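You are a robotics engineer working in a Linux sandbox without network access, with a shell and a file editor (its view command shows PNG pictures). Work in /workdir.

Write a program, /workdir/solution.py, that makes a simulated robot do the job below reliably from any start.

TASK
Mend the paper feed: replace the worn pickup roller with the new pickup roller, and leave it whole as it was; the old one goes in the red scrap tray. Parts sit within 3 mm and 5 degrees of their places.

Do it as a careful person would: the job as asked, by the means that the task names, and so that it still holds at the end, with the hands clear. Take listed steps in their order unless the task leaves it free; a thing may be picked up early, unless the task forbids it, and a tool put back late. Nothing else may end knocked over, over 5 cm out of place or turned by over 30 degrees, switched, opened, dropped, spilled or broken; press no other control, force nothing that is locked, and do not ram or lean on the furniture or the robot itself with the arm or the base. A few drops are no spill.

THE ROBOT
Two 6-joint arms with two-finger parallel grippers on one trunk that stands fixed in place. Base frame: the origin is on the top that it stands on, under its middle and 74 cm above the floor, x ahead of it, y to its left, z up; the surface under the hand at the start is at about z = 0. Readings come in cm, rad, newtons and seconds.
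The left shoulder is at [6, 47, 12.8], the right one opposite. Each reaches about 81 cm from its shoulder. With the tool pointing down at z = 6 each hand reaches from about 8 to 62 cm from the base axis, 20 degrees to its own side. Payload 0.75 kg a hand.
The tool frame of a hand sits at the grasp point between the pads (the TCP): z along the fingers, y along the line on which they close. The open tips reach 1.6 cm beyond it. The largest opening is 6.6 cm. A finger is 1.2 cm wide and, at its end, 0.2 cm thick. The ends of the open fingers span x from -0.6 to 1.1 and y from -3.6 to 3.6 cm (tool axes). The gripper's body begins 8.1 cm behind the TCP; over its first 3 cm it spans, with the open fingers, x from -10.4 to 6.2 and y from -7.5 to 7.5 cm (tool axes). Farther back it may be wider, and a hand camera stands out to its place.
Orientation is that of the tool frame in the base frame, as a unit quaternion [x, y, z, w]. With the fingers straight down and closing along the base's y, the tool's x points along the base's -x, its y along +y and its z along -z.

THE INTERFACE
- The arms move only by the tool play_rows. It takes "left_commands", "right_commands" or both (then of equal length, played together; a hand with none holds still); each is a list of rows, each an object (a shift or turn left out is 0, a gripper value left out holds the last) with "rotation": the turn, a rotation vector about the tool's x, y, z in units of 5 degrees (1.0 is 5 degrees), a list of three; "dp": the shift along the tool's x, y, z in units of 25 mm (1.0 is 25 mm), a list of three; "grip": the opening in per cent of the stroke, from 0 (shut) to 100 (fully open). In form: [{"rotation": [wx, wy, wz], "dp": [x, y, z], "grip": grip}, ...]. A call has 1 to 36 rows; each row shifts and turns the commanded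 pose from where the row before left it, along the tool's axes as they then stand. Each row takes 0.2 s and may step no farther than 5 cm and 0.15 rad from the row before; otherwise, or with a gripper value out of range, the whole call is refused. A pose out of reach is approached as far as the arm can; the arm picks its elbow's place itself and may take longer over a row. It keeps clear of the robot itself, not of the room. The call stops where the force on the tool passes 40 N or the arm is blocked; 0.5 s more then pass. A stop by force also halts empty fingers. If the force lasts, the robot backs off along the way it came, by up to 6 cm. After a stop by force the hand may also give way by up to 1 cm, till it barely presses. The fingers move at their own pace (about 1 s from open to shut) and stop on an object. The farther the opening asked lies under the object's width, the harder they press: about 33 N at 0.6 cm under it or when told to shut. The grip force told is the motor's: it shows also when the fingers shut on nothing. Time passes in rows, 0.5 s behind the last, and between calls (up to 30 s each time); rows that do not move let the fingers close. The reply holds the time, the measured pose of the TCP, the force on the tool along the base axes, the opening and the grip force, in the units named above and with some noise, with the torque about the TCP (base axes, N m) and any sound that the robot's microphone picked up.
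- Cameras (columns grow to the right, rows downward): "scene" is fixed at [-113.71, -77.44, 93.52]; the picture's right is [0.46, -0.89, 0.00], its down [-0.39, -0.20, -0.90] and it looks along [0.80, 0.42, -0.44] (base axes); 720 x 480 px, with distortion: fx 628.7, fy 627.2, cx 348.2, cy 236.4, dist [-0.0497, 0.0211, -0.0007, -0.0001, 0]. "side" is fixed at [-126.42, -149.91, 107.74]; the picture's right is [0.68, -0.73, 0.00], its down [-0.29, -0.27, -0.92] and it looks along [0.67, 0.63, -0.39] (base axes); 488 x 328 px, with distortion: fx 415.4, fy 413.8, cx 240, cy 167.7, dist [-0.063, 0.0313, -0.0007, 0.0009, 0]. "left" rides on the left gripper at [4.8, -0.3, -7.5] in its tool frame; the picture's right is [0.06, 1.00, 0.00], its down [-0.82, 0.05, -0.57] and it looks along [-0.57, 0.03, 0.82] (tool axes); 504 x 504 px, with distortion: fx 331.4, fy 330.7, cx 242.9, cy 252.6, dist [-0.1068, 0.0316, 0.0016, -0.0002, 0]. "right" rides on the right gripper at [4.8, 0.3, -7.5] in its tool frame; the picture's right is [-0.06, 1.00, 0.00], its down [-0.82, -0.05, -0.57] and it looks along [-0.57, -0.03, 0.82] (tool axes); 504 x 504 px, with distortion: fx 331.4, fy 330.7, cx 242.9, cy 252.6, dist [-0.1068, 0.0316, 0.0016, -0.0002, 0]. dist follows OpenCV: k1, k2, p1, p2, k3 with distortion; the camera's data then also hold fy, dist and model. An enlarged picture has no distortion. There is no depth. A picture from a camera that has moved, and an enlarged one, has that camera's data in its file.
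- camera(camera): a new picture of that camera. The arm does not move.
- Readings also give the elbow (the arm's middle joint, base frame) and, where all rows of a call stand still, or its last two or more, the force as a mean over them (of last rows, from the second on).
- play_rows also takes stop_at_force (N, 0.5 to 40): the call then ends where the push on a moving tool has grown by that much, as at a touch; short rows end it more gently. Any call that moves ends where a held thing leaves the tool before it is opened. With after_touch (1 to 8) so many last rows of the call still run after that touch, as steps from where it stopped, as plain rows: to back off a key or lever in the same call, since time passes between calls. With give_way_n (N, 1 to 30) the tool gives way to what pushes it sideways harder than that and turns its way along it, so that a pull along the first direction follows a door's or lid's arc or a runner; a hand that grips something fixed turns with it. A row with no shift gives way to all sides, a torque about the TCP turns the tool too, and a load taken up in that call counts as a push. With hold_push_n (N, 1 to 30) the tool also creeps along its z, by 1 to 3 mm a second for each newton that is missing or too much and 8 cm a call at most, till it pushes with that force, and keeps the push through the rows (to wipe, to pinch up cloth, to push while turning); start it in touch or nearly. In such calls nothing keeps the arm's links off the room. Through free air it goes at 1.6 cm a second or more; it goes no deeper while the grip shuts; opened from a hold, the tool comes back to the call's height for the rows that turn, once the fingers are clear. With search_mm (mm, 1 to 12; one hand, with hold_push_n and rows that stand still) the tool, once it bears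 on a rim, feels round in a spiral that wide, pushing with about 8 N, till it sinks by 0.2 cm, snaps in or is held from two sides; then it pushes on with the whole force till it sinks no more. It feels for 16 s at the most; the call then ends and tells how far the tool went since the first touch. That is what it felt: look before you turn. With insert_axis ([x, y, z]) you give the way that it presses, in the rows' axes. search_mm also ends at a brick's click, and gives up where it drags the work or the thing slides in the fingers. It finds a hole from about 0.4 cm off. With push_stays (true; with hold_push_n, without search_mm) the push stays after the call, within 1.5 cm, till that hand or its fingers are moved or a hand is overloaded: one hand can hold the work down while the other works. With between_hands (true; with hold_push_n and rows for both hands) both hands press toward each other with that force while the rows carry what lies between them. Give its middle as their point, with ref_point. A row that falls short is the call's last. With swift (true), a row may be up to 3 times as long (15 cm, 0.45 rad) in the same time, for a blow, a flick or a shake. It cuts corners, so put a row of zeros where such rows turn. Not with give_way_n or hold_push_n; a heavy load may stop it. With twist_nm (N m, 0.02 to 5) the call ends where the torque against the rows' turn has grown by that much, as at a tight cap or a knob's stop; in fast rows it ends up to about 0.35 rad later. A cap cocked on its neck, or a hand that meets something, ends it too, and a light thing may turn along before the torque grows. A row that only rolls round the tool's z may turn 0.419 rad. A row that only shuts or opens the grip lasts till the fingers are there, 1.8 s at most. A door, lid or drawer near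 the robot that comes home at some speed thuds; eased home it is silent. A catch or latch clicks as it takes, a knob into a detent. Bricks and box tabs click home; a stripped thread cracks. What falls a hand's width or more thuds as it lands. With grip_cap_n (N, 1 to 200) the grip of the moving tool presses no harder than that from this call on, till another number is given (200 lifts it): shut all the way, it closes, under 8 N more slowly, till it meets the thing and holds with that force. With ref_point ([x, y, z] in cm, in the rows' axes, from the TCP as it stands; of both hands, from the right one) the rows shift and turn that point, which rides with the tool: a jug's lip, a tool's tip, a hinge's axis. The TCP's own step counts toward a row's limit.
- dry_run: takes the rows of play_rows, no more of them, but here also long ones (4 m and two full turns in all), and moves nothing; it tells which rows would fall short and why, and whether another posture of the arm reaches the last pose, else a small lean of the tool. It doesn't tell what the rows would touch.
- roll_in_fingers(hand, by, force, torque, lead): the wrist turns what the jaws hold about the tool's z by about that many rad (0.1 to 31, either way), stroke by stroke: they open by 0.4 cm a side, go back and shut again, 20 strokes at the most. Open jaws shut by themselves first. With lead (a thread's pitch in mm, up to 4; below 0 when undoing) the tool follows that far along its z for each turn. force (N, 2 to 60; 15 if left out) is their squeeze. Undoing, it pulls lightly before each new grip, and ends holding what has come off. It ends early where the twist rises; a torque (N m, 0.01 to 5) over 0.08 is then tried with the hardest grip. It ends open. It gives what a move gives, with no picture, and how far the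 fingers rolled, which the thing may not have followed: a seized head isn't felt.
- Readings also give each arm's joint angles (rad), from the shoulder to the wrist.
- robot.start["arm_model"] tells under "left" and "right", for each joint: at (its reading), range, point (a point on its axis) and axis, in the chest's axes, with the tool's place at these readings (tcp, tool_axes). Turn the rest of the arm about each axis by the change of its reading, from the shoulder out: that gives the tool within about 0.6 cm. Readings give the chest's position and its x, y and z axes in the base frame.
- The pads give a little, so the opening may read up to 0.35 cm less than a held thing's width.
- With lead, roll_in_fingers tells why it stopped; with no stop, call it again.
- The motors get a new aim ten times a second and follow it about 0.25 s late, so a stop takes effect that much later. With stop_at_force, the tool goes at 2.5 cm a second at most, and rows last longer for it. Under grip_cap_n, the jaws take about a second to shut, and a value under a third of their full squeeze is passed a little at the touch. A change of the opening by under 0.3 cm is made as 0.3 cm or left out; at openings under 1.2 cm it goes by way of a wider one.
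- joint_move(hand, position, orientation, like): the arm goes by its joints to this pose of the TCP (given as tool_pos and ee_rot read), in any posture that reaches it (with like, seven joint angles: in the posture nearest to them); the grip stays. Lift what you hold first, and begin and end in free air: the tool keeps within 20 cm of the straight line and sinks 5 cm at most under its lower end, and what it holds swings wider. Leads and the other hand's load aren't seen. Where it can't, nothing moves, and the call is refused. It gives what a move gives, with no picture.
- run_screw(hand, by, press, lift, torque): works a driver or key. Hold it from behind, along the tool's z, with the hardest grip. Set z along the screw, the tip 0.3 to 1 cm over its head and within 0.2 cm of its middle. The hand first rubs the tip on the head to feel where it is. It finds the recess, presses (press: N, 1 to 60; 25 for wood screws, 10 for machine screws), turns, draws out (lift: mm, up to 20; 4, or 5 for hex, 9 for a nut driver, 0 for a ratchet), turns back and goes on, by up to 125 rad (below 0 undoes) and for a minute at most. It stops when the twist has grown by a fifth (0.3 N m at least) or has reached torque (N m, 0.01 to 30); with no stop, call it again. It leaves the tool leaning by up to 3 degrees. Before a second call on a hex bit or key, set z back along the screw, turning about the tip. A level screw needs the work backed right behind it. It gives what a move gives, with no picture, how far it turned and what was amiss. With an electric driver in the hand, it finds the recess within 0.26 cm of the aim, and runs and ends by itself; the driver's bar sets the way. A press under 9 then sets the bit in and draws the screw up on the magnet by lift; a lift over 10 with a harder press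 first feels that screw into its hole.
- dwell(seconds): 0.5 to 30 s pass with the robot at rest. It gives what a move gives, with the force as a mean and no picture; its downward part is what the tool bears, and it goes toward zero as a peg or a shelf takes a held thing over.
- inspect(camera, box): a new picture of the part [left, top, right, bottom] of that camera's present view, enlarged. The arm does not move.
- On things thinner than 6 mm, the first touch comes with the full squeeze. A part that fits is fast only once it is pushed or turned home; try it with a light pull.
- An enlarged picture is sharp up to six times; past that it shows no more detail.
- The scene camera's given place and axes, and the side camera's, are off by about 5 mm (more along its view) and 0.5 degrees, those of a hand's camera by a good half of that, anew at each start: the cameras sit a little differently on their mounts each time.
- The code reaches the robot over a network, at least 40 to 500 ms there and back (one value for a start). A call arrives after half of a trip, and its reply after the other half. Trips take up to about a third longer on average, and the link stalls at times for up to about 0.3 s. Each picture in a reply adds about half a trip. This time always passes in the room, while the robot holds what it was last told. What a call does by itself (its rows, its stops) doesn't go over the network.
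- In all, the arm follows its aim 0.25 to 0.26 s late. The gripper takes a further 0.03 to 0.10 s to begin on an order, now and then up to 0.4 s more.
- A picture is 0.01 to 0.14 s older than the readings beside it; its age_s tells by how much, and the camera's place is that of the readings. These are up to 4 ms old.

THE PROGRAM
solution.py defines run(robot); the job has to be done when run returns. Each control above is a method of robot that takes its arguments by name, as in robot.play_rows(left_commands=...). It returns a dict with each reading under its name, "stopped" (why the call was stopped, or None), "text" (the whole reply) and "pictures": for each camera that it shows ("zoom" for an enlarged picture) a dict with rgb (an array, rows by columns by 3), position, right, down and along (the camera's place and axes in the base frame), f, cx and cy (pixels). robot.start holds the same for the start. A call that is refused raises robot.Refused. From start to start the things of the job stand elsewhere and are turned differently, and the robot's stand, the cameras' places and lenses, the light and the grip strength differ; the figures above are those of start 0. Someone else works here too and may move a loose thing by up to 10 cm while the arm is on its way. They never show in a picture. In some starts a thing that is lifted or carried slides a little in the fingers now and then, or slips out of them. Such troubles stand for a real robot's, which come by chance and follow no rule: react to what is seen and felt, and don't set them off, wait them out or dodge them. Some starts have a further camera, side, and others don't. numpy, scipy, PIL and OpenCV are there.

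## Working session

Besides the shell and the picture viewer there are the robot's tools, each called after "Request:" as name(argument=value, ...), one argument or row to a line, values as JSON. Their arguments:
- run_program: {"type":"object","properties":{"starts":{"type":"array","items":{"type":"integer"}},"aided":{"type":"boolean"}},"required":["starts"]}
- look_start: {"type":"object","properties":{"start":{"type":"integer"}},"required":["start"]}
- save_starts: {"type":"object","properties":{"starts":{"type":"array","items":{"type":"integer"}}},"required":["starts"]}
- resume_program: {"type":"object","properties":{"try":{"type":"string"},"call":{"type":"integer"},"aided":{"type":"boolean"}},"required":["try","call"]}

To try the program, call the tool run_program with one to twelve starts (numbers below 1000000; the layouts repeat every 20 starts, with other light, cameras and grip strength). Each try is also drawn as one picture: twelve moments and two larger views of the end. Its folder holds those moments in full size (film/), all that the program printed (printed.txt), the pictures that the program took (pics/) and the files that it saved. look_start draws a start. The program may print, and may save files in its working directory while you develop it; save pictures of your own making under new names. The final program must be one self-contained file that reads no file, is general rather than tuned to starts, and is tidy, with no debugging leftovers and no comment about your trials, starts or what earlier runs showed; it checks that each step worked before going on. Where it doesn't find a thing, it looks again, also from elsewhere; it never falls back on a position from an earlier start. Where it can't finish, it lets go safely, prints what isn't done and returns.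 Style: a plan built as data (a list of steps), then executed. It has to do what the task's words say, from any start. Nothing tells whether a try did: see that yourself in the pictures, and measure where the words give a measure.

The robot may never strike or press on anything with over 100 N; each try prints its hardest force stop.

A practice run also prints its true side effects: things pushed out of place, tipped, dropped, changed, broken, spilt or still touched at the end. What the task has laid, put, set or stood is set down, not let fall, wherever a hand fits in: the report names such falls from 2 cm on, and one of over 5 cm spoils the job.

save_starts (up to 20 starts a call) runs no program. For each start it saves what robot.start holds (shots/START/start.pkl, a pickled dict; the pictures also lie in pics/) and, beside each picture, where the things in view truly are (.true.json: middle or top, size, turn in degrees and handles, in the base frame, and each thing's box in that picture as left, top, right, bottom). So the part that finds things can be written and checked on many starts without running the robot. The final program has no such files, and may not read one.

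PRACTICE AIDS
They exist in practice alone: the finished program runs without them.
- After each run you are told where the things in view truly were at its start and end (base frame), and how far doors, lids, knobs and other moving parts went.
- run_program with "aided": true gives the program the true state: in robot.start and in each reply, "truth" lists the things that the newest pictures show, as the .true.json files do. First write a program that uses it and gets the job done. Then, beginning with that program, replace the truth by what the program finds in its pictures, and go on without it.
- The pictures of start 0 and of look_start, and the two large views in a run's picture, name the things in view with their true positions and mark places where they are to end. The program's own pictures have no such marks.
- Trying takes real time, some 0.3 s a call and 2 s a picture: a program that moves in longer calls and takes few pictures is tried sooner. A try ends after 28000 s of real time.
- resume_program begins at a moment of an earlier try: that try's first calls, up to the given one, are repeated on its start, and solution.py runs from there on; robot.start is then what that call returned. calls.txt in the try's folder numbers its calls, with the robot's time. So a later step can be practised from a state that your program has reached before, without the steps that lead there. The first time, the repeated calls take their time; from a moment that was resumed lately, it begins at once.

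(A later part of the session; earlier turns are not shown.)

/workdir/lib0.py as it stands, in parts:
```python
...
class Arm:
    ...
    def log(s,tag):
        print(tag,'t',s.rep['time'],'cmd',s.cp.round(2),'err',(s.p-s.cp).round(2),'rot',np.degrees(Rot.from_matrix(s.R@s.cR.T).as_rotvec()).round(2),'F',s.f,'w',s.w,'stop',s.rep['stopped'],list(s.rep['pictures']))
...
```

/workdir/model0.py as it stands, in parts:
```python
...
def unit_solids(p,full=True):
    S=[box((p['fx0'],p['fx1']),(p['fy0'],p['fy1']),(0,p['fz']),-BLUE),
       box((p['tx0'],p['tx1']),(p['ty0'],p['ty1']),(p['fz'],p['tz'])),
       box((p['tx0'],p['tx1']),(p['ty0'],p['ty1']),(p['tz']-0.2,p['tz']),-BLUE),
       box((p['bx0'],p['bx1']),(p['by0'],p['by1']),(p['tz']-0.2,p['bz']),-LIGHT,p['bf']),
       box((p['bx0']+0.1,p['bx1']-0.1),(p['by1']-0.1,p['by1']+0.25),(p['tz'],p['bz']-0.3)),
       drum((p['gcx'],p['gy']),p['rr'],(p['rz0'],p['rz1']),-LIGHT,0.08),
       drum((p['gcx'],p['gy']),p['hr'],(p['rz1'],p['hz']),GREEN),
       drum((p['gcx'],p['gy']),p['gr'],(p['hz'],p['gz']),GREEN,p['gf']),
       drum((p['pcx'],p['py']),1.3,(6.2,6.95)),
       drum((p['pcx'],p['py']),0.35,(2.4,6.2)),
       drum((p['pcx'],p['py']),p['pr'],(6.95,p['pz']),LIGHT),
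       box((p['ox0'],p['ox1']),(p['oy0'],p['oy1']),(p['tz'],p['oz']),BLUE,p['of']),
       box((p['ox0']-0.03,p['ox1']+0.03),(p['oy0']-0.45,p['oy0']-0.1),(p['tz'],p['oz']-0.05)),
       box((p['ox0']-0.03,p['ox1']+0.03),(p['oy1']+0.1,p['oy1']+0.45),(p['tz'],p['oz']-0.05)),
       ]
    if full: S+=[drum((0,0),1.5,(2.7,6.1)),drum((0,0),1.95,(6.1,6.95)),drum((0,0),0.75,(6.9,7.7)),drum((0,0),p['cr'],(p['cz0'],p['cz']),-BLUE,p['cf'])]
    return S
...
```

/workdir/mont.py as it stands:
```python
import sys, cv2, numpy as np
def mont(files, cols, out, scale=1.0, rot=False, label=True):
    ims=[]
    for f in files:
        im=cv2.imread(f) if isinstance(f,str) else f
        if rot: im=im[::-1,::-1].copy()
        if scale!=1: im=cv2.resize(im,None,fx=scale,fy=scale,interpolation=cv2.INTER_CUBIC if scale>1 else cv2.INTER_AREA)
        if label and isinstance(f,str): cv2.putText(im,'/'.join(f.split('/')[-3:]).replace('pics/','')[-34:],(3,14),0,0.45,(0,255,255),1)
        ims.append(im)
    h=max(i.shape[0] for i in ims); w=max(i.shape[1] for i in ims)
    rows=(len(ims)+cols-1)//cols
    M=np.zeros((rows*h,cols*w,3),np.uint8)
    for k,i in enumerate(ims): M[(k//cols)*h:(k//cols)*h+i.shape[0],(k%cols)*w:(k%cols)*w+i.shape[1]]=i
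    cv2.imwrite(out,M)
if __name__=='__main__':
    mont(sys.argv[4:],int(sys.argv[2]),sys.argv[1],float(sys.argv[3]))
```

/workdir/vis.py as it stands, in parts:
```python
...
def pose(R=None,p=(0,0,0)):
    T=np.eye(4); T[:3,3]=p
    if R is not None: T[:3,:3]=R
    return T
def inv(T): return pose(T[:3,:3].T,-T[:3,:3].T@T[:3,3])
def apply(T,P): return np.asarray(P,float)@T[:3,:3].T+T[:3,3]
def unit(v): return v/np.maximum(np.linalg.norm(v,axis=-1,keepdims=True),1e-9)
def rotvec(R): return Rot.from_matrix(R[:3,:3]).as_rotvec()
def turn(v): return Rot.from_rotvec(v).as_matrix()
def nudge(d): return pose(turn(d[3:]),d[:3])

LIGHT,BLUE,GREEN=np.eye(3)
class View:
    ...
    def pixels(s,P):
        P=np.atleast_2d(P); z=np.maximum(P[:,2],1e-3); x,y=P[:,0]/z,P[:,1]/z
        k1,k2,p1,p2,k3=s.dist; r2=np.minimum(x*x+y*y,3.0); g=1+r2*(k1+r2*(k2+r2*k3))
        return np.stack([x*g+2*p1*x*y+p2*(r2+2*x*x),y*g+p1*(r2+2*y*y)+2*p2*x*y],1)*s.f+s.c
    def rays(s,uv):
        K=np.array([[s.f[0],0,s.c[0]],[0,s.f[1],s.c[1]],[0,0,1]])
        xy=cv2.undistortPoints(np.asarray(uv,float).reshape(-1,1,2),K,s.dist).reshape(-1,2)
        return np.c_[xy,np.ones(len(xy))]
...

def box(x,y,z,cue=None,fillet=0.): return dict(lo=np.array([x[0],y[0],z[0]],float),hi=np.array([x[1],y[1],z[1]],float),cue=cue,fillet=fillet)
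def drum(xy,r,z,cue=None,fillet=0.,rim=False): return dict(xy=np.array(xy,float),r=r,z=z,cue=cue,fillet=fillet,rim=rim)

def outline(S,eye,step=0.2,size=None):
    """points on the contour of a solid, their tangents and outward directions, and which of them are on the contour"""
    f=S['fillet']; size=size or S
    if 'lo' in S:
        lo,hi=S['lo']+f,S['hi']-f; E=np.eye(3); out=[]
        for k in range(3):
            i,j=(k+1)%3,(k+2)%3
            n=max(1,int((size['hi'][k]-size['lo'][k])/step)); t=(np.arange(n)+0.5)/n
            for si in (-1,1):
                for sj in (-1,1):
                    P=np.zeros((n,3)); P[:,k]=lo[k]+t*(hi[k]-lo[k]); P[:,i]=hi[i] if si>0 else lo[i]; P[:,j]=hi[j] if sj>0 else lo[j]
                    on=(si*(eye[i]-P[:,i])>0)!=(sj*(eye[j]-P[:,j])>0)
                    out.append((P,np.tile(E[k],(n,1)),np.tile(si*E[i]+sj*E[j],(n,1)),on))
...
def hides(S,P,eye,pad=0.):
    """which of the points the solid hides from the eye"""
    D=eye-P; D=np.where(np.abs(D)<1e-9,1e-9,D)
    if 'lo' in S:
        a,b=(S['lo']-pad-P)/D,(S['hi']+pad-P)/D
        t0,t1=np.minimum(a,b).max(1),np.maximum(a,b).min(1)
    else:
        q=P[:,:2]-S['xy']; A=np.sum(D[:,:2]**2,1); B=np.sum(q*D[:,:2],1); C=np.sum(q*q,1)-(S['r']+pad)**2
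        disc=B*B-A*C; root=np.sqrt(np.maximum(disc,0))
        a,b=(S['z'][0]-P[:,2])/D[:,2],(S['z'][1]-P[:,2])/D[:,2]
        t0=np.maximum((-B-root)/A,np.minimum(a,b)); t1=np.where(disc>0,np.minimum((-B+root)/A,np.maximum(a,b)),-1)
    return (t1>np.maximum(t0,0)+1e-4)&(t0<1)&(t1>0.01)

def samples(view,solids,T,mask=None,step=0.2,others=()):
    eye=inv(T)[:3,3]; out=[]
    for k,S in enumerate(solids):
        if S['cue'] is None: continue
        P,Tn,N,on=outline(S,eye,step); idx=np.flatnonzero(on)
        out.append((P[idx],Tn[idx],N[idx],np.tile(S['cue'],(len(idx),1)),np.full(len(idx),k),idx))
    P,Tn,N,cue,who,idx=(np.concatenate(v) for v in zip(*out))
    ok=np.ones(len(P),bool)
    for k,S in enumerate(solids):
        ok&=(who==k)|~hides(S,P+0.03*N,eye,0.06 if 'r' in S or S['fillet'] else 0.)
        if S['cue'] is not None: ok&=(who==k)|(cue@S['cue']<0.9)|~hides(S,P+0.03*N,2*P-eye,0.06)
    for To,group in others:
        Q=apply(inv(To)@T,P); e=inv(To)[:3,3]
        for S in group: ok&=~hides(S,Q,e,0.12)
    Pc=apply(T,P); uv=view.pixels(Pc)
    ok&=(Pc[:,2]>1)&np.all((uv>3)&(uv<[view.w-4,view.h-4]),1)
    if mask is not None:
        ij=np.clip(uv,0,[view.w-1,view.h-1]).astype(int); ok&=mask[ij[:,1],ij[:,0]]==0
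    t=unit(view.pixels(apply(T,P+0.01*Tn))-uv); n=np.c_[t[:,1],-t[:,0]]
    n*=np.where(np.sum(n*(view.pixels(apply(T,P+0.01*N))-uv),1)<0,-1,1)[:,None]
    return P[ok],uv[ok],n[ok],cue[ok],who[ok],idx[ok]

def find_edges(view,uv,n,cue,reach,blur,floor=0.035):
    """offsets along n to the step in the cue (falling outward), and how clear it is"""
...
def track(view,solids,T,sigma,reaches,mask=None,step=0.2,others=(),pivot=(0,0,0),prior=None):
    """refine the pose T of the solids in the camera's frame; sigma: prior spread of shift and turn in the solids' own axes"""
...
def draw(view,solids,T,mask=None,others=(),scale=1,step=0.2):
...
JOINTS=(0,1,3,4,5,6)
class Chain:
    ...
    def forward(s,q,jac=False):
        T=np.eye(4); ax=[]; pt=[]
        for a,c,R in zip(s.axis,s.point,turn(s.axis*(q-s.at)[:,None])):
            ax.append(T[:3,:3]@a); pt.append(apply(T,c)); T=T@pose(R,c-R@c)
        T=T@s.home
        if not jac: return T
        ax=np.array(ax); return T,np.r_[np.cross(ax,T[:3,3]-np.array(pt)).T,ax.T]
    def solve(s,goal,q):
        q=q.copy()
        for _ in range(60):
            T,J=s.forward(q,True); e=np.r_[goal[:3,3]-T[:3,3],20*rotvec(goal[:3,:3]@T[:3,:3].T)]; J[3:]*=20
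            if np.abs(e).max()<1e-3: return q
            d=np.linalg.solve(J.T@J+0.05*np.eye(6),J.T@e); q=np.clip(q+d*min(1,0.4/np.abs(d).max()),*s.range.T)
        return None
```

```bash
cd /workdir; grep -E '^(go|---|dwell|still)' runs/005_start2/printed.txt | sed 's/stop None.*//; s/w 6.6//; s/  */ /g' | head -62
```

```text
go t 3.4 cmd [29. -9.4 22. ] err [-0.09 -0.3 0.22] rot [-0.41 0.24 -0.16] F [-3.2 -6.1 -1.8] w 6.59 
go t 4.6 cmd [29. -9.4 16. ] err [0.12 0.08 0.47] rot [ 0.16 -0. -0.16] F [0.6 0.7 1.8] w 6.59 
dwell t 7.2 cmd [29. -9.4 16. ] err [0.1 0.06 0.4 ] rot [ 0.24 0.08 -0.16] F [0.3 0.5 2.1] w 6.59 
dwell t 9.7 cmd [29. -9.4 16. ] err [0.1 0.05 0.35] rot [ 0.08 0.08 -0.16] F [0.1 0.6 1.8] w 6.59 
still t 12.3 cmd [29. -9.4 16. ] err [0.09 0.04 0.31] rot [ 0.08 0.08 -0.16] F [ 0.2 -0.9 1.9] w 6.59 
--- down 2mm
go t 13.1 cmd [29. -9.4 15.8] err [0.09 0.07 0.41] rot [ 0.08 0.08 -0.16] F [0.8 0. 2.4] w 6.59 
go t 13.9 cmd [29. -9.4 15.6] err [0.15 0.1 0.43] rot [ 0.32 -0. -0.16] F [0.1 0.4 2.8] w 6.59 
go t 14.8 cmd [29. -9.4 15.4] err [0.12 0.1 0.38] rot [ 0.16 -0. -0.16] F [1.5 0.8 2.8] w 6.59 
go t 15.5 cmd [29. -9.4 15.2] err [0.1 0.1 0.47] rot [0.24 0.08 0. ] F [0.5 0.5 3.6] w 6.59 
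go t 16.3 cmd [29. -9.4 15. ] err [0.07 0.04 0.33] rot [0.24 0.08 0. ] F [ 1.1 -0.3 2.7] w 6.59 
go t 17.1 cmd [29. -9.4 14.8] err [ 0.05 -0.01 0.32] rot [0.08 0.08 0. ] F [1. 1.3 2.8] w 6.59 
--- y+ 1mm
go t 17.9 cmd [29. -9.3 14.8] err [ 0. -0.08 0.28] rot [0.08 0.08 0. ] F [-1.4 -2.3 -0.1] w 6.59 
go t 18.6 cmd [29. -9.2 14.8] err [-0.01 -0.13 0.14] rot [0. 0.16 0. ] F [-0.4 -0.4 1.6] w 6.59 
go t 19.4 cmd [29. -9.1 14.8] err [-0.08 -0.12 -0.01] rot [0. 0.16 0. ] F [-3.3 -5.5 -1.1] w 6.59 
go t 20.2 cmd [29. -9. 14.8] err [-0.06 -0.15 0.06] rot [0.16 0.16 0. ] F [-3.8 -6.6 -1.2] w 6.59 
go t 21.0 cmd [29. -8.9 14.8] err [-0.04 -0.18 0.03] rot [0.16 0.16 0. ] F [-3.3 -5.9 -0.8] w 6.59 
go t 21.8 cmd [29. -8.8 14.8] err [ 0.03 -0.15 0.04] rot [0.08 0.08 0. ] F [-4. -6.6 -2.2] w 6.59 
--- y- 1mm
go t 22.6 cmd [29. -8.9 14.8] err [ 0.03 -0.04 0.04] rot [0.08 0.08 0. ] F [-2.9 -5.3 -1.5] w 6.59 
go t 23.3 cmd [29. -9. 14.8] err [0.03 0.06 0.05] rot [0.08 0.08 0. ] F [-0.6 -0.7 -0.3] w 6.59 
go t 24.1 cmd [29. -9.1 14.8] err [0.03 0.16 0.04] rot [0.08 0.08 0. ] F [1. 0.6 0.8] w 6.59 
go t 24.9 cmd [29. -9.2 14.8] err [-0.05 0.14 -0.12] rot [-0.08 0.24 0. ] F [2.5 4.4 1.9] w 6.59 
go t 25.7 cmd [29. -9.3 14.8] err [-0.05 0.23 -0.12] rot [-0.08 0.24 0. ] F [1.8 4.4 0.9] w 6.59 
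go t 26.5 cmd [29. -9.4 14.8] err [-0.04 0.25 -0.2 ] rot [-0.32 0.32 0. ] F [3.7 5.5 1.2] w 6.59 
go t 27.3 cmd [29. -9.5 14.8] err [-0.05 0.23 -0.37] rot [-0.49 0.49 0. ] F [2.3 7. 1.1] w 6.59 
go t 28.0 cmd [29. -9.6 14.8] err [-0.05 0.17 -0.52] rot [-0.65 0.65 0. ] F [3.7 6.8 0.6] w 6.59 
--- x+ 1mm
go t 28.8 cmd [29.1 -9.6 14.8] err [-0.05 0.15 -0.49] rot [-0.65 0.49 0. ] F [1.3 2.9 0.5] w 6.59 
go t 29.6 cmd [29.2 -9.6 14.8] err [-0.07 0.1 -0.49] rot [-0.65 0.49 0. ] F [1.3 2.3 0.6] w 6.59 
go t 30.4 cmd [29.3 -9.6 14.8] err [-0.16 0.09 -0.48] rot [-0.65 0.49 0. ] F [ 1. 1.1 -1.7] w 6.59 
go t 31.2 cmd [29.4 -9.6 14.8] err [-0.21 0.09 -0.45] rot [-0.65 0.49 0. ] F [-1.9 -3.1 -2.5] w 6.59 
go t 31.9 cmd [29.5 -9.6 14.8] err [-0.14 -0.01 -0.46] rot [-0.49 0.49 0. ] F [ 0.2 0. -0.7] w 6.59 
--- x- 1mm
go t 32.7 cmd [29.4 -9.6 14.8] err [-0.03 0. -0.45] rot [-0.49 0.49 0. ] F [ 0.1 0.2 -0.2] w 6.59 
go t 33.5 cmd [29.3 -9.6 14.8] err [ 0.07 0. -0.44] rot [-0.49 0.49 0. ] F [ 1.7 2.3 -0.2] w 6.59 
go t 34.3 cmd [29.2 -9.6 14.8] err [ 0.12 0.03 -0.43] rot [-0.49 0.49 0. ] F [2.3 4.4 0.4] w 6.59 
go t 35.1 cmd [29.1 -9.6 14.8] err [ 0.15 0.05 -0.39] rot [-0.49 0.49 0. ] F [ 1.7 2. -1.8] w 6.59 
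go t 35.9 cmd [29. -9.6 14.8] err [ 0.18 0.08 -0.4 ] rot [-0.49 0.49 0. ] F [2.9 4.2 0.2] w 6.59 
--- up 3mm
go t 36.6 cmd [29. -9.6 15.1] err [ 0.16 0.06 -0.69] rot [-0.49 0.49 0. ] F [ 2.2 3.7 -1.1] w 6.59 
go t 37.4 cmd [29. -9.6 15.4] err [ 0.06 -0.1 -0.98] rot [-0.97 0.81 0. ] F [ 0.5 0. -4.1] w 6.59 
go t 38.2 cmd [29. -9.6 15.7] err [ 0.04 -0.18 -0.96] rot [-1.13 0.81 0. ] F [ 2.6 2.3 -3.3] w 6.59 
go t 39.0 cmd [29. -9.6 16. ] err [ 0.03 -0.07 -1.01] rot [-0.97 0.81 0. ] F [ 0. 1.6 -3.5] w 6.59 
go t 39.8 cmd [29. -9.6 16.3] err [ 0.01 -0.08 -1.13] rot [-0.97 0.81 0. ] F [ 0.2 1. -3.7] w 6.59 
go t 40.5 cmd [29. -9.6 16.6] err [ 0.04 -0.07 -1.09] rot [-1.13 0.81 0. ] F [ 0.2 1. -3.5] w 6.59 
go t 41.3 cmd [29. -9.6 16.9] err [ 0.03 -0.05 -1.13] rot [-1.13 0.81 0. ] F [ 1.4 0.1 -4.2] w 6.59 
go t 42.1 cmd [29. -9.6 17.2] err [ 0.04 -0.01 -1.14] rot [-1.13 0.81 0. ] F [ 0.1 1.3 -2.3] w 6.59 
--- down 3mm
go t 42.9 cmd [29. -9.6 16.9] err [ 0.04 -0.01 -0.81] rot [-0.97 0.81 0. ] F [ 1.8 3.9 -0.8] w 6.59 
go t 43.7 cmd [29. -9.6 16.6] err [ 0.11 0.13 -0.53] rot [-0.57 0.57 0. ] F [4.5 5.9 1.6] w 6.59 
go t 44.5 cmd [29. -9.6 16.3] err [ 0.15 0.14 -0.36] rot [-0.57 0.41 0. ] F [3.9 5.2 1.5] w 6.59 
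go t 45.2 cmd [29. -9.6 16. ] err [ 0.1 0.09 -0.36] rot [-0.49 0.49 0. ] F [3.8 5.8 1.2] w 6.59 
go t 46.0 cmd [29. -9.6 15.7] err [ 0.1 0.07 -0.33] rot [-0.57 0.41 0. ] F [3.3 4.4 1.5] w 6.59 
go t 46.8 cmd [29. -9.6 15.4] err [ 0.07 0.05 -0.32] rot [-0.41 0.41 0. ] F [2.6 4.7 1.3] w 6.59 
go t 47.6 cmd [29. -9.6 15.1] err [ 0.13 0.13 -0.06] rot [-0.16 0.32 0. ] F [1.9 3.2 2.4] w 6.59 
go t 48.4 cmd [29. -9.6 14.8] err [ 0.11 0.12 -0.09] rot [-0.08 0.24 0. ] F [1.9 4.1 2.3] w 6.59 
--- slow 2cm
go t 49.3 cmd [29. -9.6 18.8] err [ 0.02 -0.05 -1. ] rot [-0.97 0.81 0. ] F [ 1.3 1.2 -3.1] w 6.59 
go t 51.9 cmd [29. -9.6 16.8] err [ 0.11 0.11 -0.19] rot [-0.32 0.32 0. ] F [3.4 4.5 1.6] w 6.59 
go t 54.5 cmd [29. -9.6 14.8] err [0.11 0.08 0.25] rot [ 0.16 -0. 0. ] F [1.2 2.3 3. ] w 6.59 
```

```bash
cd /workdir; python3 - <<'EOF'
import pickle,cv2,numpy as np
from mont import mont
from vis import *
L=pickle.load(open('runs/005_start2/log.pkl','rb'))
ims=[]
for l in [L[0],L[1],L[3]]:
    im=l['pic']['rgb'][:,:,::-1].copy(); im=(255*(im/255.)**0.6).astype(np.uint8); ims.append(im)
mont(ims,3,'v/a.png')
for s in range(0,20,3):
    d=pickle.load(open(f'shots/{s}/start.pkl','rb'))
    for h in ('left','right'):
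        v=View(d['pictures'][h]); M=inv(pose(Rot.from_quat(d[h+'_ee_rot']).as_matrix(),d[h+'_tool_pos']))@v.T
        print(s,h,M[:3,3].round(2),M[:3,2].round(3),M[:3,0].round(3),v.f,v.c,v.rgb.shape,d[h+'_grip_width'])
EOF
```

```text
0 left [ 4.64 -0.29 -7.52] [-0.573  0.035  0.819] [ 0.058  0.998 -0.002] [331.4 330.7] [242.9 252.6] (504, 504, 3) 6.6
0 right [ 4.75  0.3  -7.49] [-0.573 -0.033  0.819] [-0.062  0.998 -0.003] [331.4 330.7] [242.9 252.6] (504, 504, 3) 6.6
3 left [ 4.69 -0.26 -7.48] [-0.573  0.034  0.819] [0.06  0.998 0.   ] [331.4 330.7] [242.9 252.6] (504, 504, 3) 6.59
3 right [ 4.76  0.3  -7.46] [-0.572 -0.034  0.819] [-0.06   0.998 -0.   ] [331.4 330.7] [242.9 252.6] (504, 504, 3) 6.59
6 left [ 4.67 -0.22 -7.49] [-0.573  0.032  0.819] [0.058 0.998 0.002] [331.4 330.7] [242.9 252.6] (504, 504, 3) 6.6
6 right [ 4.78  0.29 -7.44] [-0.572 -0.037  0.819] [-0.062  0.998  0.001] [331.4 330.7] [242.9 252.6] (504, 504, 3) 6.6
9 left [ 4.76 -0.21 -7.47] [-0.574  0.034  0.818] [0.06  0.998 0.   ] [331.4 330.7] [242.9 252.6] (504, 504, 3) 6.6
9 right [ 4.8   0.28 -7.43] [-0.574 -0.035  0.818] [-0.06   0.998  0.001] [331.4 330.7] [242.9 252.6] (504, 504, 3) 6.6
12 left [ 4.69 -0.37 -7.46] [-0.573  0.037  0.818] [ 0.061  0.998 -0.002] [331.4 330.7] [242.9 252.6] (504, 504, 3) 6.6
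12 right [ 4.72  0.3  -7.44] [-0.574 -0.034  0.818] [-0.059  0.998 -0.   ] [331.4 330.7] [242.9 252.6] (504, 504, 3) 6.6
15 left [ 4.64 -0.33 -7.47] [-0.573  0.034  0.819] [ 0.059  0.998 -0.   ] [331.4 330.7] [242.9 252.6] (504, 504, 3) 6.6
15 right [ 4.75  0.33 -7.44] [-0.573 -0.036  0.819] [-0.061  0.998  0.001] [331.4 330.7] [242.9 252.6] (504, 504, 3) 6.6
18 left [ 4.8  -0.24 -7.5 ] [-0.574  0.036  0.818] [ 0.061  0.998 -0.   ] [331.4 330.7] [242.9 252.6] (504, 504, 3) 6.6
18 right [ 4.78  0.23 -7.44] [-0.576 -0.034  0.817] [-0.06   0.998 -0.001] [331.4 330.7] [242.9 252.6] (504, 504, 3) 6.6
```

View /workdir/v/a.png

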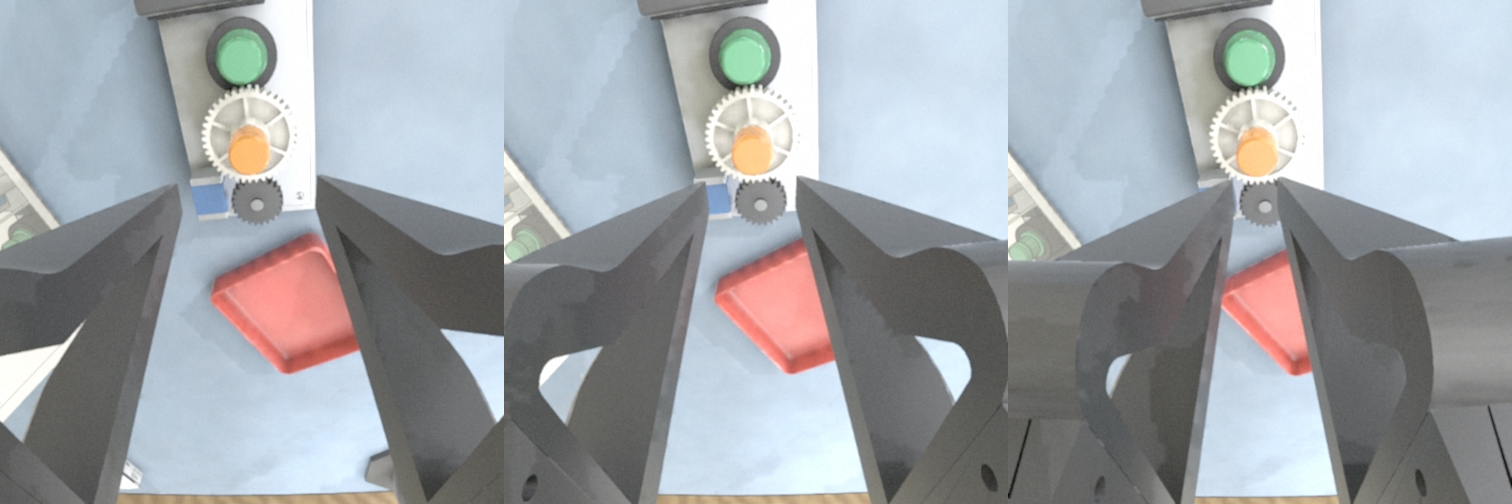

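```bash
cd /workdir; python3 - <<'EOF'
s=open('vis.py').read()
s=s.replace("""def box(x,y,z,cue=None,fillet=0.): return dict(lo=np.array([x[0],y[0],z[0]],float),hi=np.array([x[1],y[1],z[1]],float),cue=cue,fillet=fillet)
def drum(xy,r,z,cue=None,fillet=0.,rim=False): return dict(xy=np.array(xy,float),r=r,z=z,cue=cue,fillet=fillet,rim=rim)
""","""def box(x,y,z,cue=None,fillet=0.): return dict(lo=np.array([x[0],y[0],z[0]],float),hi=np.array([x[1],y[1],z[1]],float),cue=cue,fillet=fillet)
def drum(xy,r,z,cue=None,fillet=0.,rim=False): return dict(xy=np.array(xy,float),r=r,z=z,cue=cue,fillet=fillet,rim=rim)
def wire(a,b,out,cue,n): return dict(a=np.array(a,float),b=np.array(b,float),out=np.array(out,float),cue=cue,n=n,fillet=0.)
ORANGE=unit(np.array([0,-1,-0.35]))
""")
s=s.replace("""    if 'lo' in S:
        lo,hi=S['lo']+f""","""    if 'out' in S:
        n=S['n']; d=S['b']-S['a']
        out=[(S['a']+np.outer((np.arange(n)+1)/(n+1),d),np.tile(unit(d),(n,1)),np.tile(S['out'],(n,1)),np.ones(n,bool))]
    elif 'lo' in S:
        lo,hi=S['lo']+f""")
s=s.replace("""    D=eye-P; D=np""","""    if 'out' in S: return np.zeros(len(P),bool)
    D=eye-P; D=np""")
s=s.replace("(cue@S['cue']<0.9)","(cue@S['cue']<0.99)").replace("0.06 if 'r' in S or S['fillet'] else 0.)","0.06 if 'r' in S or S['fillet'] else 0.)")
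open('vis.py','w').write(s)
EOF
sed -i "s/(p\['cz0'\],p\['cz'\]),-BLUE/(p['cz0'],p['cz']),ORANGE/" model0.py
cat > t6.py <<'EOF'
from ba import *
from mont import mont
np.set_printoptions(suppress=True,linewidth=200)
def mount(h):
    sg=1 if h=='right' else -1
    A=np.array([[-0.06*sg,0.998,0],[0,0,0],[-0.573,-0.0345*sg,0.819]]); A[1]=np.cross(A[2],A[0]); u,_,vt=np.linalg.svd(A.T)
    return pose(u@vt,[4.75,0.29*sg,-7.47])
L=pickle.load(open('runs/005_start2/log.pkl','rb'))
v=View(L[0]['pic']); M=mount('right')
for n,a,b,dy in (('V2',(177,185),(318,176),0),('V3',(182,212),(316,203),0),('V4',(116,490),(399,480),0)):
    ra,rb=(v.rays([a,b])@M[:3,:3].T); t=4.01/(rb[1]-ra[1]); print(n,M[:3,3]+ra*t,M[:3,3]+rb*t)
PAR=dict(x2=0.9,z2=1.4,y2=0.,x3=-0.1,z3=1.3,y3=0.,x4=-0.6,z4=-2.,y4=0.05,x0=1.3,y0=2.,z0=-1.5,t=0.22)
def fingers(p,w):
    S=[]
    for sg in (-1,1):
        V=lambda x,y,z:(x,sg*(w/2+y),z)
        V0,V1,V2,V3,V4=V(p['x0'],p['y0'],p['z0']),V(p['x2'],p['y2']+p['t'],p['z2']),V(p['x2'],p['y2'],p['z2']),V(p['x3'],p['y3'],p['z3']),V(p['x4'],p['y4'],p['z4'])
        S+=[wire(V0,V1,(1,0,0.5),-LIGHT,25),wire(V1,V2,(1,0,1),-LIGHT,2),wire(V2,V3,(0,-sg,0),-LIGHT,10),wire(V3,V4,(0,-sg,0),-LIGHT,25)]
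    return S
items=[]
for l in L[:5]: items.append(dict(v=View(l['pic']),w=l['w'],T=inv(mount('right')),g='2right',h='right'))
for s in range(20):
    d=pickle.load(open(f'shots/{s}/start.pkl','rb'))
    for h in ('left','right'): items.append(dict(v=View(d['pictures'][h]),w=d[h+'_grip_width'],T=inv(mount(h)),g=f'{s}{h}',h=h))
from scipy.optimize import least_squares
groups=sorted({it['g'] for it in items}); G={g:np.zeros(6) for g in groups}; p=dict(PAR)
free=[k for k in PAR if k not in ('z4','z0')]
for reach in (25,20,14,10,7,5,3,3,2.5):
    obs=[]
    for it in items:
        T=inv(mount(it['h']))@nudge(G[it['g']]); sol=fingers(p,it['w'])
        P,uv,n,cue,who,idx=samples(it['v'],sol,T); off,q=find_edges(it['v'],uv,n,cue,reach,1.0 if reach<7 else 2.)
        obs.append((uv+n*off[:,None],n,q,who,idx))
    def res(x):
        pp=dict(p); pp.update(zip(free,x)); r=[]; D=x[len(free):].reshape(-1,6)
        cache={}
        for it,(tg,n,q,who,idx) in zip(items,obs):
            if it['w'] not in cache:
                sol=fingers(pp,it['w']); cache[it['w']]=(np.concatenate([outline(S,np.zeros(3))[0] for S in sol]),np.cumsum([0]+[S['n'] for S in sol]))
            P,st=cache[it['w']]; T=inv(mount(it['h']))@nudge(D[groups.index(it['g'])])
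            r.append(np.sum((it['v'].pixels(apply(T,P[st[who]+idx]))-tg)*n,1)*q)
        return np.concatenate(r+[(D/[.3,.3,.3,.004,.004,.004]).ravel()*0.5,[(pp[k]-PAR[k])*0.3 for k in free]])
    x=np.r_[[p[k] for k in free],np.concatenate([G[g] for g in groups])]
    for k in range(2):
        r=res(x); J=np.zeros((len(r),len(x)))
        for j in range(len(free)): e=np.zeros(len(x)); e[j]=1e-4; J[:,j]=(res(x+e)-r)/1e-4
        owner=np.concatenate([np.full(len(o[0]),groups.index(it['g'])) for it,o in zip(items,obs)]+[np.repeat(np.arange(len(groups)),6),np.full(len(free),-1)])
        for j in range(6):
            e=np.zeros(len(x)); e[len(free)+j::6]=1e-5; d=(res(x+e)-r)/1e-5
            for gi in range(len(groups)): J[owner==gi,len(free)+6*gi+j]=d[owner==gi]
        w=1/(1+(r/(reach*0.4))**2)**2; w[-6*len(groups)-len(free):]=1
        x=x-np.linalg.solve(J.T@(J*w[:,None]),J.T@(w*r))
    p.update(zip(free,x)); G=dict(zip(groups,x[len(free):].reshape(-1,6)))
    print(reach,np.median(np.abs(r)).round(2))
print({k:round(float(v),3) for k,v in p.items()})
D=np.array(list(G.values())); print(D.mean(0).round(3),D.std(0).round(3), G['14right'].round(2),G['14left'].round(2),G['6right'].round(2),G['6left'].round(2))
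mont([draw(it['v'],fingers(p,it['w']),inv(mount(it['h']))@nudge(G[it['g']]))[120:420] for it in items[0:5:2]+items[6:30:4]],3,'v/a.png')
EOF
python3 t6.py
```

```text
V2 [ 1.09900121 -1.80168456  1.25781481] [1.07296459 2.20831544 1.40839344]
V3 [ 0.21842787 -1.8028693   1.27921475] [0.2015477  2.2071307  1.43619956]
V4 [-0.41527626 -1.81854577 -5.78769985] [-0.54806646  2.19145423 -5.71180982]
25 0.36
20 0.14
14 0.12
10 0.11
7 0.1
5 0.08
3 0.07
3 0.07
2.5 0.07
{'x2': 0.83, 'z2': 1.694, 'y2': 0.001, 'x3': -0.144, 'z3': 1.662, 'y3': -0.014, 'x4': -1.511, 'z4': -2.0, 'y4': 0.371, 'x0': 1.463, 'y0': 1.565, 'z0': -1.5, 't': 0.18}
[-0.    -0.018  0.001  0.     0.     0.001] [0.254 0.183 0.31  0.004 0.002 0.004] [ 0.4   0.   -0.35 -0.    0.   -0.  ] [ 0.07  0.06  0.17  0.    0.   -0.01] [-0.08 -0.07 -0.33 -0.    0.   -0.  ] [ 0.03  0.04  0.28 -0.   -0.    0.01]
```

View /workdir/v/a.png

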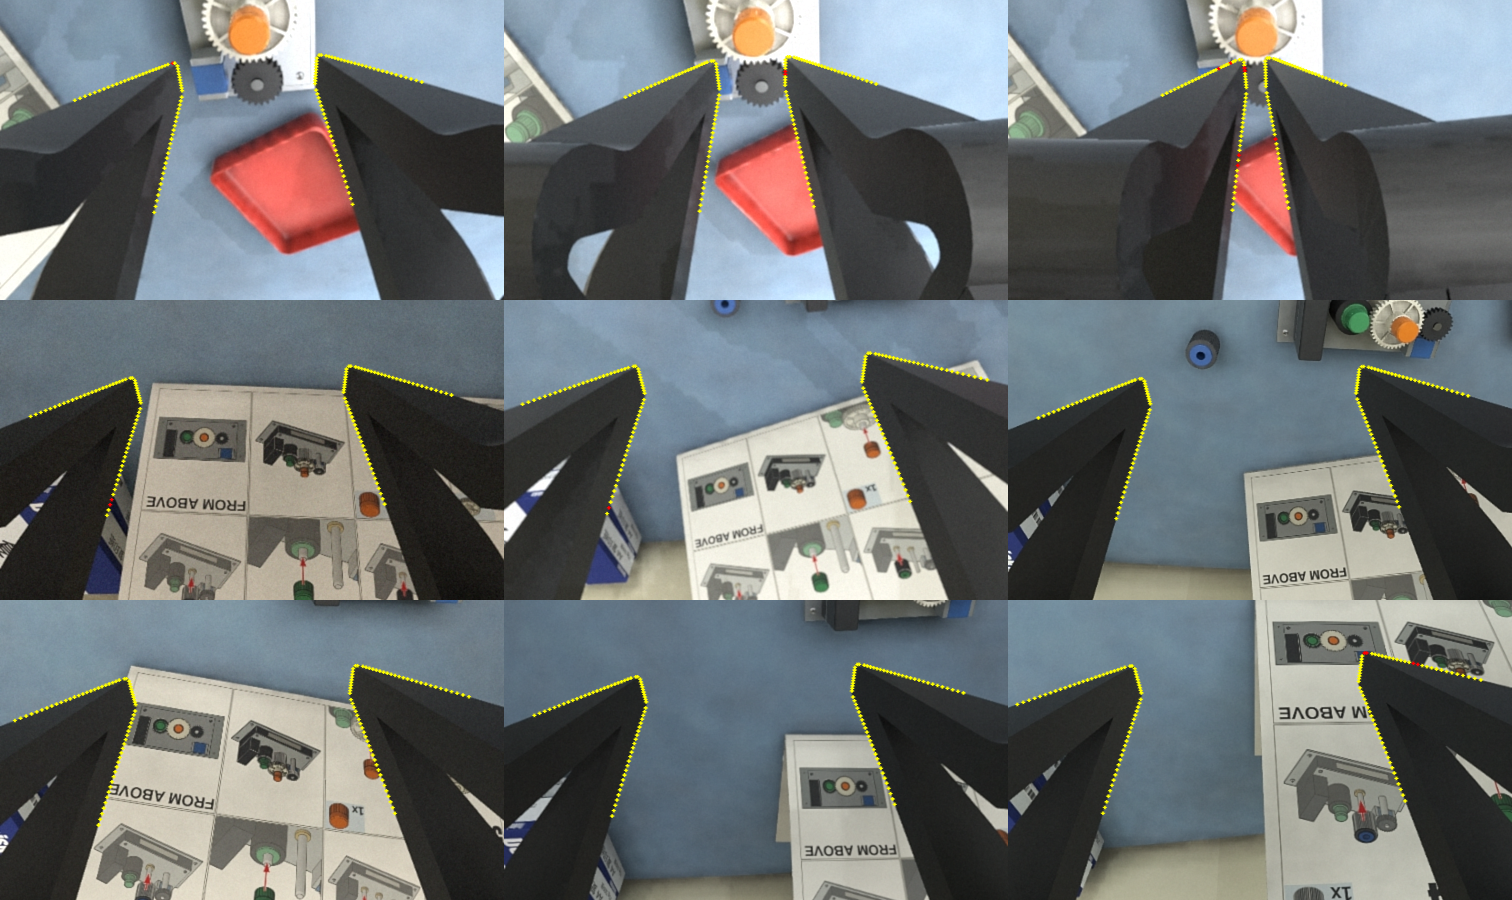

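```bash
cd /workdir; cat > core.py <<'EOF'

DOWN=np.diag([-1.,1.,-1.])
def upright(yaw,lean=0.): return turn([0,0,np.radians(yaw)])@turn([0,np.radians(lean),0])@DOWN
TIP=1.66
def finger_wires(w):
    out=[]
    for sg in (-1,1):
        a,b,c,d,e=[(x,sg*(w/2+y),z) for x,y,z in ((1.463,1.565,-1.5),(0.83,0.18,1.694),(0.83,0,1.694),(-0.144,-0.014,1.662),(-1.511,0.371,-2))]
        out+=[wire(a,b,(1,0,0.5),-LIGHT,25),wire(b,c,(1,0,1),-LIGHT,2),wire(c,d,(0,-sg,0),-LIGHT,10),wire(d,e,(0,-sg,0),-LIGHT,25)]
    return out
FRAME=[box((-3.8,4.4),(-8.8,7.6),(0,0.15),-BLUE),
       box((-3.15,3.95),(-7.05,5.95),(0.15,2.3)),
       box((-3.18,3.99),(-7.07,5.97),(2.2,2.4),-BLUE),
       box((-1.4,4.0),(-7.21,-5.19),(2.2,5.68),-LIGHT,0.245),
       box((-1.3,3.9),(-5.3,-4.9),(2.4,5.4)),
       drum((0,-3.16),1.496,(2.74,5.78),-LIGHT,0.08),
       drum((0,-3.16),1.073,(5.78,5.95),GREEN),
       drum((0,-3.16),0.835,(5.95,7.58),GREEN,0.38),
       drum((0,3.2),1.3,(6.1,6.85)),
       drum((0,3.2),0.35,(2.4,6.1)),
       drum((0,3.2),0.292,(6.85,6.99),LIGHT),
       box((1.96,3.84),(3.25,5.16),(2.4,3.97),BLUE,0.146),
       box((1.93,3.87),(2.8,3.15),(2.4,3.92)),
       box((1.93,3.87),(5.26,5.6),(2.4,3.92))]
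STACK=[drum((0,0),1.5,(2.7,6.1)),drum((0,0),1.95,(6.1,6.95)),drum((0,0),0.8,(6.9,9.2))]

class Sight:
    """EKF over the unit's place and, per hand, joint offsets, base shift, camera mount and a local drift."""
    def __init__(s):
        hand=np.r_[0.025,0.008,0.008,0.06,0.03,0.05,0.3,0.3,0.15,[0.35]*3,[0.004]*3,[0.03]*3,[0.002]*3]
        s.x=np.zeros(45); s.P=np.diag(np.r_[3,3,0.3,hand,hand]**2)
    def unit(s,x=None):
        x=s.x if x is None else x
        return pose(turn([0,0,x[2]]),[x[0],x[1],0])
    def update(s,predict,T,H,pivot,floor):
        C=pose(p=pivot)
        def miss(x):
            D=inv(predict(x)@C)@T@C
            return np.r_[D[:3,3],rotvec(D)]
        R=np.linalg.inv(H)+np.diag(np.square(floor)); x=s.x.copy()
        for _ in range(2):
            e=miss(x); J=np.stack([(e-miss(x+1e-5*d))/1e-5 for d in np.eye(len(x))],1)
            S=J@s.P@J.T+R; K=s.P@J.T@np.linalg.inv(S); nu=e+J@(x-s.x); x=s.x+K@nu
        s.x=x; s.P=s.P-K@S@K.T
        return nu@np.linalg.solve(S,nu),nu

class Hand:
    def __init__(s,robot,sight,name):
        s.robot,s.sight,s.name=robot,sight,name; s.side=1 if name=='left' else -1
        st=robot.start; s.k=3 if name=='left' else 24
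        s.chain=Chain(st['arm_model'][name],pose(np.array(st['chest axes']).T,st['chest position']))
        s.read=None; s.note(st); s.cmd=s.read.copy()
        s.mount0=inv(s.read)@View(st['pictures'][name]).T
    def note(s,rep):
        n=s.name; old=s.read
        s.read=pose(Rot.from_quat(rep[n+'_ee_rot']).as_matrix(),rep[n+'_tool_pos'])
        s.q=np.array(rep[n+'_joint angles'])[list(JOINTS)]; s.force=np.array(rep[n+'_force']); s.width=rep[n+'_grip_width']; s.rep=rep
        if old is not None:
            D=inv(old)@s.read; far=np.linalg.norm(D[:3,3])+10*np.linalg.norm(rotvec(D)); i=np.arange(s.k+15,s.k+21); keep=np.exp(-far/25)
            s.sight.x[i]*=keep; s.sight.P[i,:]*=keep; s.sight.P[:,i]*=keep; s.sight.P[i,i]+=(1-keep**2)*np.r_[[0.04]*3,[0.003]*3]**2
    def true(s,read=None,q=None,x=None):
        x=(s.sight.x if x is None else x)[s.k:s.k+21]; read=s.read if read is None else read; q=s.q if q is None else q
        return pose(p=x[6:9])@s.chain.forward(q+x[:6])@inv(s.chain.forward(q))@read@nudge(x[15:21])
    def mount(s,x=None):
        x=(s.sight.x if x is None else x)[s.k:s.k+21]
        return nudge(x[9:15])@s.mount0
    def aim(s,goal):
        """the reading at which the tool truly stands at the goal"""
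        want=goal@inv(s.true())@s.read; q=s.q
        for _ in range(2):
            q=s.chain.solve(want,q)
            if q is None: break
            want=goal@inv(s.true(want,q))@want
        return want
    def rows(s,cmd,step):
        rv=rotvec(inv(s.cmd)@cmd); d=cmd[:3,3]-s.cmd[:3,3]
        n=max(1,int(np.ceil(max(np.linalg.norm(d)/step,np.linalg.norm(rv)/0.12))))
        out=[{'dp':((s.cmd[:3,:3]@turn(rv*i/n)).T@d/n/2.5).tolist(),'rotation':(np.degrees(rv)/n/5).tolist()} for i in range(n)]
        s.cmd=cmd.copy()
        return out
    def play(s,rows,**kw):
        for i in range(0,len(rows),36):
            rep=s.robot.play_rows(**{s.name+'_commands':rows[i:i+36]},**kw); s.note(rep)
            if rep['stopped']: break
        if rep['stopped'] or np.linalg.norm(s.cmd[:3,3]-s.read[:3,3])>2.5: s.cmd=s.read.copy()
        return rep
    def go(s,goal,step=2.,**kw): return s.play(s.rows(s.aim(goal),step),**kw)
    def shift(s,d,rv=(0,0,0),step=2.,**kw):
        return s.play(s.rows(pose(turn(rv)@s.cmd[:3,:3],s.cmd[:3,3]+d),step),**kw)
    def miss(s,goal):
        T=s.true()
        return goal[:3,3]-T[:3,3],rotvec(goal[:3,:3]@T[:3,:3].T)
    def settle(s,goal,tol=0.06,ztol=0.15,tries=10):
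        for _ in range(tries):
            d,rv=s.miss(goal)
            if np.linalg.norm(d[:2])<tol and abs(d[2])<ztol and np.linalg.norm(rv)<0.012: return True
            d[2]=0 if abs(d[2])<ztol/2 else d[2]*(0.7 if d[2]<0 else 1.2)
            s.shift(d*[0.8,0.8,1],rv*0.7,step=1.)
            s.log('  settle',goal)
        return False
    def grip(s,width,**kw):
        return s.play([{'grip':float(np.clip(width/6.6*100,0,100))}],**kw)
    def log(s,tag,goal=None):
        T=s.true(); U=s.sight.unit()
        print(tag,s.rep['time'],'at',apply(inv(U),T[:3,3]).round(2),'' if goal is None else ('miss',s.miss(goal)[0].round(2).tolist(),np.degrees(s.miss(goal)[1]).round(1).tolist()),'lag',(s.read[:3,3]-s.cmd[:3,3]).round(2),'F',s.force,'w',s.width,s.rep[s.name+'_grip_force'],s.rep['stopped'] or '',s.rep.get('sound',''))
    def look(s,box=None):
        rep=s.robot.camera(camera=s.name) if box is None else s.robot.inspect(camera=s.name,box=[int(round(v)) for v in box])
        pic=next(iter(rep['pictures'].values())); v=View(pic); v.hand=s; v.q=s.q; v.width=s.width; v.read=v.T@inv(s.mount0)
        v.eye=lambda x=None:s.true(v.read,v.q,x)@s.mount(x)
        LOG.append(dict(pic=pic,w=s.width,mount=s.mount(),eye=v.eye(),U=s.sight.unit(),truth=rep.get('truth'),hand=s.name)); v.rec=LOG[-1]
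        return v
    def finger_mask(s,v,grow=5):
        mask=np.zeros((v.h,v.w),np.uint8); T=inv(s.mount())
        for sg in (-1,1):
            edge=np.array([(2.2,9,-3),(2.0,3.5,-2.2),(1.463,1.565,-1.5),(1.15,0.87,0.1),(0.83,0.18,1.694),(0.83,0,1.694),(-0.144,0,1.662),(-0.83,0.18,-0.17),(-1.511,0.371,-2),(-2.3,0.55,-4),(-3.4,0.7,-7),(-4,9,-7)])
            P=edge*[1,sg,1]+[0,sg*v.width/2,0]
            cv2.fillPoly(mask,[np.round(np.clip(v.pixels(apply(T,P)),-5000,5000)).astype(np.int32)],1)
        return cv2.dilate(mask,np.ones((2*grow+1,2*grow+1),np.uint8))
    def see_fingers(s,v):
        T,share,H=track(v,finger_wires(v.width),inv(s.mount()),[.5,.5,.5,.004,.004,.004],[25,20,14,9,5,3,2.5],pivot=np.array([0,0,1.5]))
        H=H-np.diag([0,0,0,1,1,1])*0.99/0.004**2
        print('fingers',share,s.sight.update(lambda x:inv(s.mount(x)),T,H,[0,0,1.5],[0.01,0.01,0.02,0.01,0.01,0.01])[0],s.sight.x[s.k+9:s.k+15].round(3))
    def see_unit(s,v,solids,reaches=(10,6,4,3,2.5),T=None,others=()):
        pivot=np.array([0,0,6.])
        pred=lambda x:inv(v.eye(x))@s.sight.unit(x)
        T,share,H=track(v,solids,pred(s.sight.x) if T is None else T,[1,1,1,.1,.1,.1],reaches,s.finger_mask(v),others=others,pivot=pivot)
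        chi,nu=s.sight.update(pred,T,H,pivot,[0.01,0.01,0.02,0.0015,0.0015,0.001])
        v.rec.update(eye=v.eye(),U=s.sight.unit(),TU=T)
        print('unit',round(share,2),'chi',round(chi,1),nu[:3].round(2),np.degrees(nu[3:]).round(2))
        return share
LOG=[]
def truth(rep,name):
    for t in rep['truth']:
        if t['name']==name: return t
def lock(h,v):
    T=inv(v.eye())@h.sight.unit()
    r,g,b=np.moveaxis(cv2.GaussianBlur(v.rgb.astype(float),(0,0),1),2,0)
    n,lab,st,cen=cv2.connectedComponentsWithStats((((g-b)>0.2*r)&((r-g)>0.22*r)&(r>80)).astype(np.uint8))
    u=v.pixels(apply(T,[0,0,8.8]))[0]
    c=min([cen[k] for k in range(1,n) if st[k,4]>100],key=lambda c:np.linalg.norm(c-u))
    T=pose(turn(np.cross(unit(apply(T,[0,0,8.8])),unit(v.rays(c)[0]))))@T
    h.see_unit(v,FRAME+STACK,(20,14,10,6,4,3,2.5),T)
EOF
cat > ex4.py <<'EOF'
import pickle
def run(robot):
  try:
    np.set_printoptions(suppress=True,linewidth=200)
    S=Sight(); H={n:Hand(robot,S,n) for n in ('left','right')}
    c=np.array(truth(robot.start,'feed gear')['centre']); S.x[:2]=c[:2]
    h=H['right']; o=H['left']; R=upright(90)
    o.go(pose(upright(0),[25,35,26]))
    at=lambda x,y,z:pose(R,apply(S.unit(),[x,y,z]))
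    h.go(at(0,-2,19)); v=h.look(); h.see_fingers(v); lock(h,v)
    h.go(at(0,-2,14)); h.see_unit(h.look(),FRAME+STACK)
    Z=[140,70,350,280]
    for name,tips,wide,spot in (('orange shaft clip',7.9,3.0,(-10,-3)),('feed gear',5.9,5.2,(-10,-10)),('worn pickup roller',3.8,4.4,(-3,-14))):
        print('=====',name)
        h.grip(wide)
        h.go(at(0,0.25,12.5)); h.settle(at(0,0.25,12.5),0.1,0.5); h.see_unit(h.look(),FRAME+STACK); h.look(Z)
        g=at(0,0.25,tips+TIP); h.settle(at(0,0.25,tips+TIP+1),0.08,0.4); h.settle(g); h.look(Z)
        h.grip(0); h.log('gripped'); h.shift([0,0,0]); h.log('gripped'); h.see_unit(h.look(),FRAME+STACK); v=h.look(Z); print(truth(dict(truth=v.rec['truth']),name))
        for i in range(16):
            h.shift([0,0,0.5]); h.log('pull')
            if h.true()[2,3]-g[2,3]>9.6-tips+1.2: break
        h.go(at(0,0.25,14.5)); h.see_unit(h.look(),FRAME+STACK); v=h.look(Z); print(truth(dict(truth=v.rec['truth']),name))
        h.go(at(*spot,14.5)); h.go(at(*spot,5.5)); h.settle(at(*spot,5.),0.2,0.5); h.look(Z)
        for i in range(12):
            h.shift([0,0,-0.4]); h.log('lower')
            if h.read[2,3]-h.cmd[2,3]>1.0: break
        v=h.look(Z); print(truth(dict(truth=v.rec['truth']),name))
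        h.grip(wide); h.shift([0,0,4]); v=h.look([140,20,350,230]); print(truth(dict(truth=v.rec['truth']),name))
        h.go(at(*spot,14.5))
    h.grip(6.6)
    h.go(at(0,-1,13));h.see_unit(h.look(),FRAME+STACK); h.look([140,20,350,230])
    h.go(pose(upright(0,-25),apply(S.unit(),[-2,0,12])));h.see_unit(h.look(),FRAME+STACK); h.look([140,50,350,260])
    print(S.x.round(3))
  finally:
    pickle.dump(LOG,open('log.pkl','wb'))
EOF
cat vis.py core.py ex4.py > solution.py
```

```text
(no output)
```

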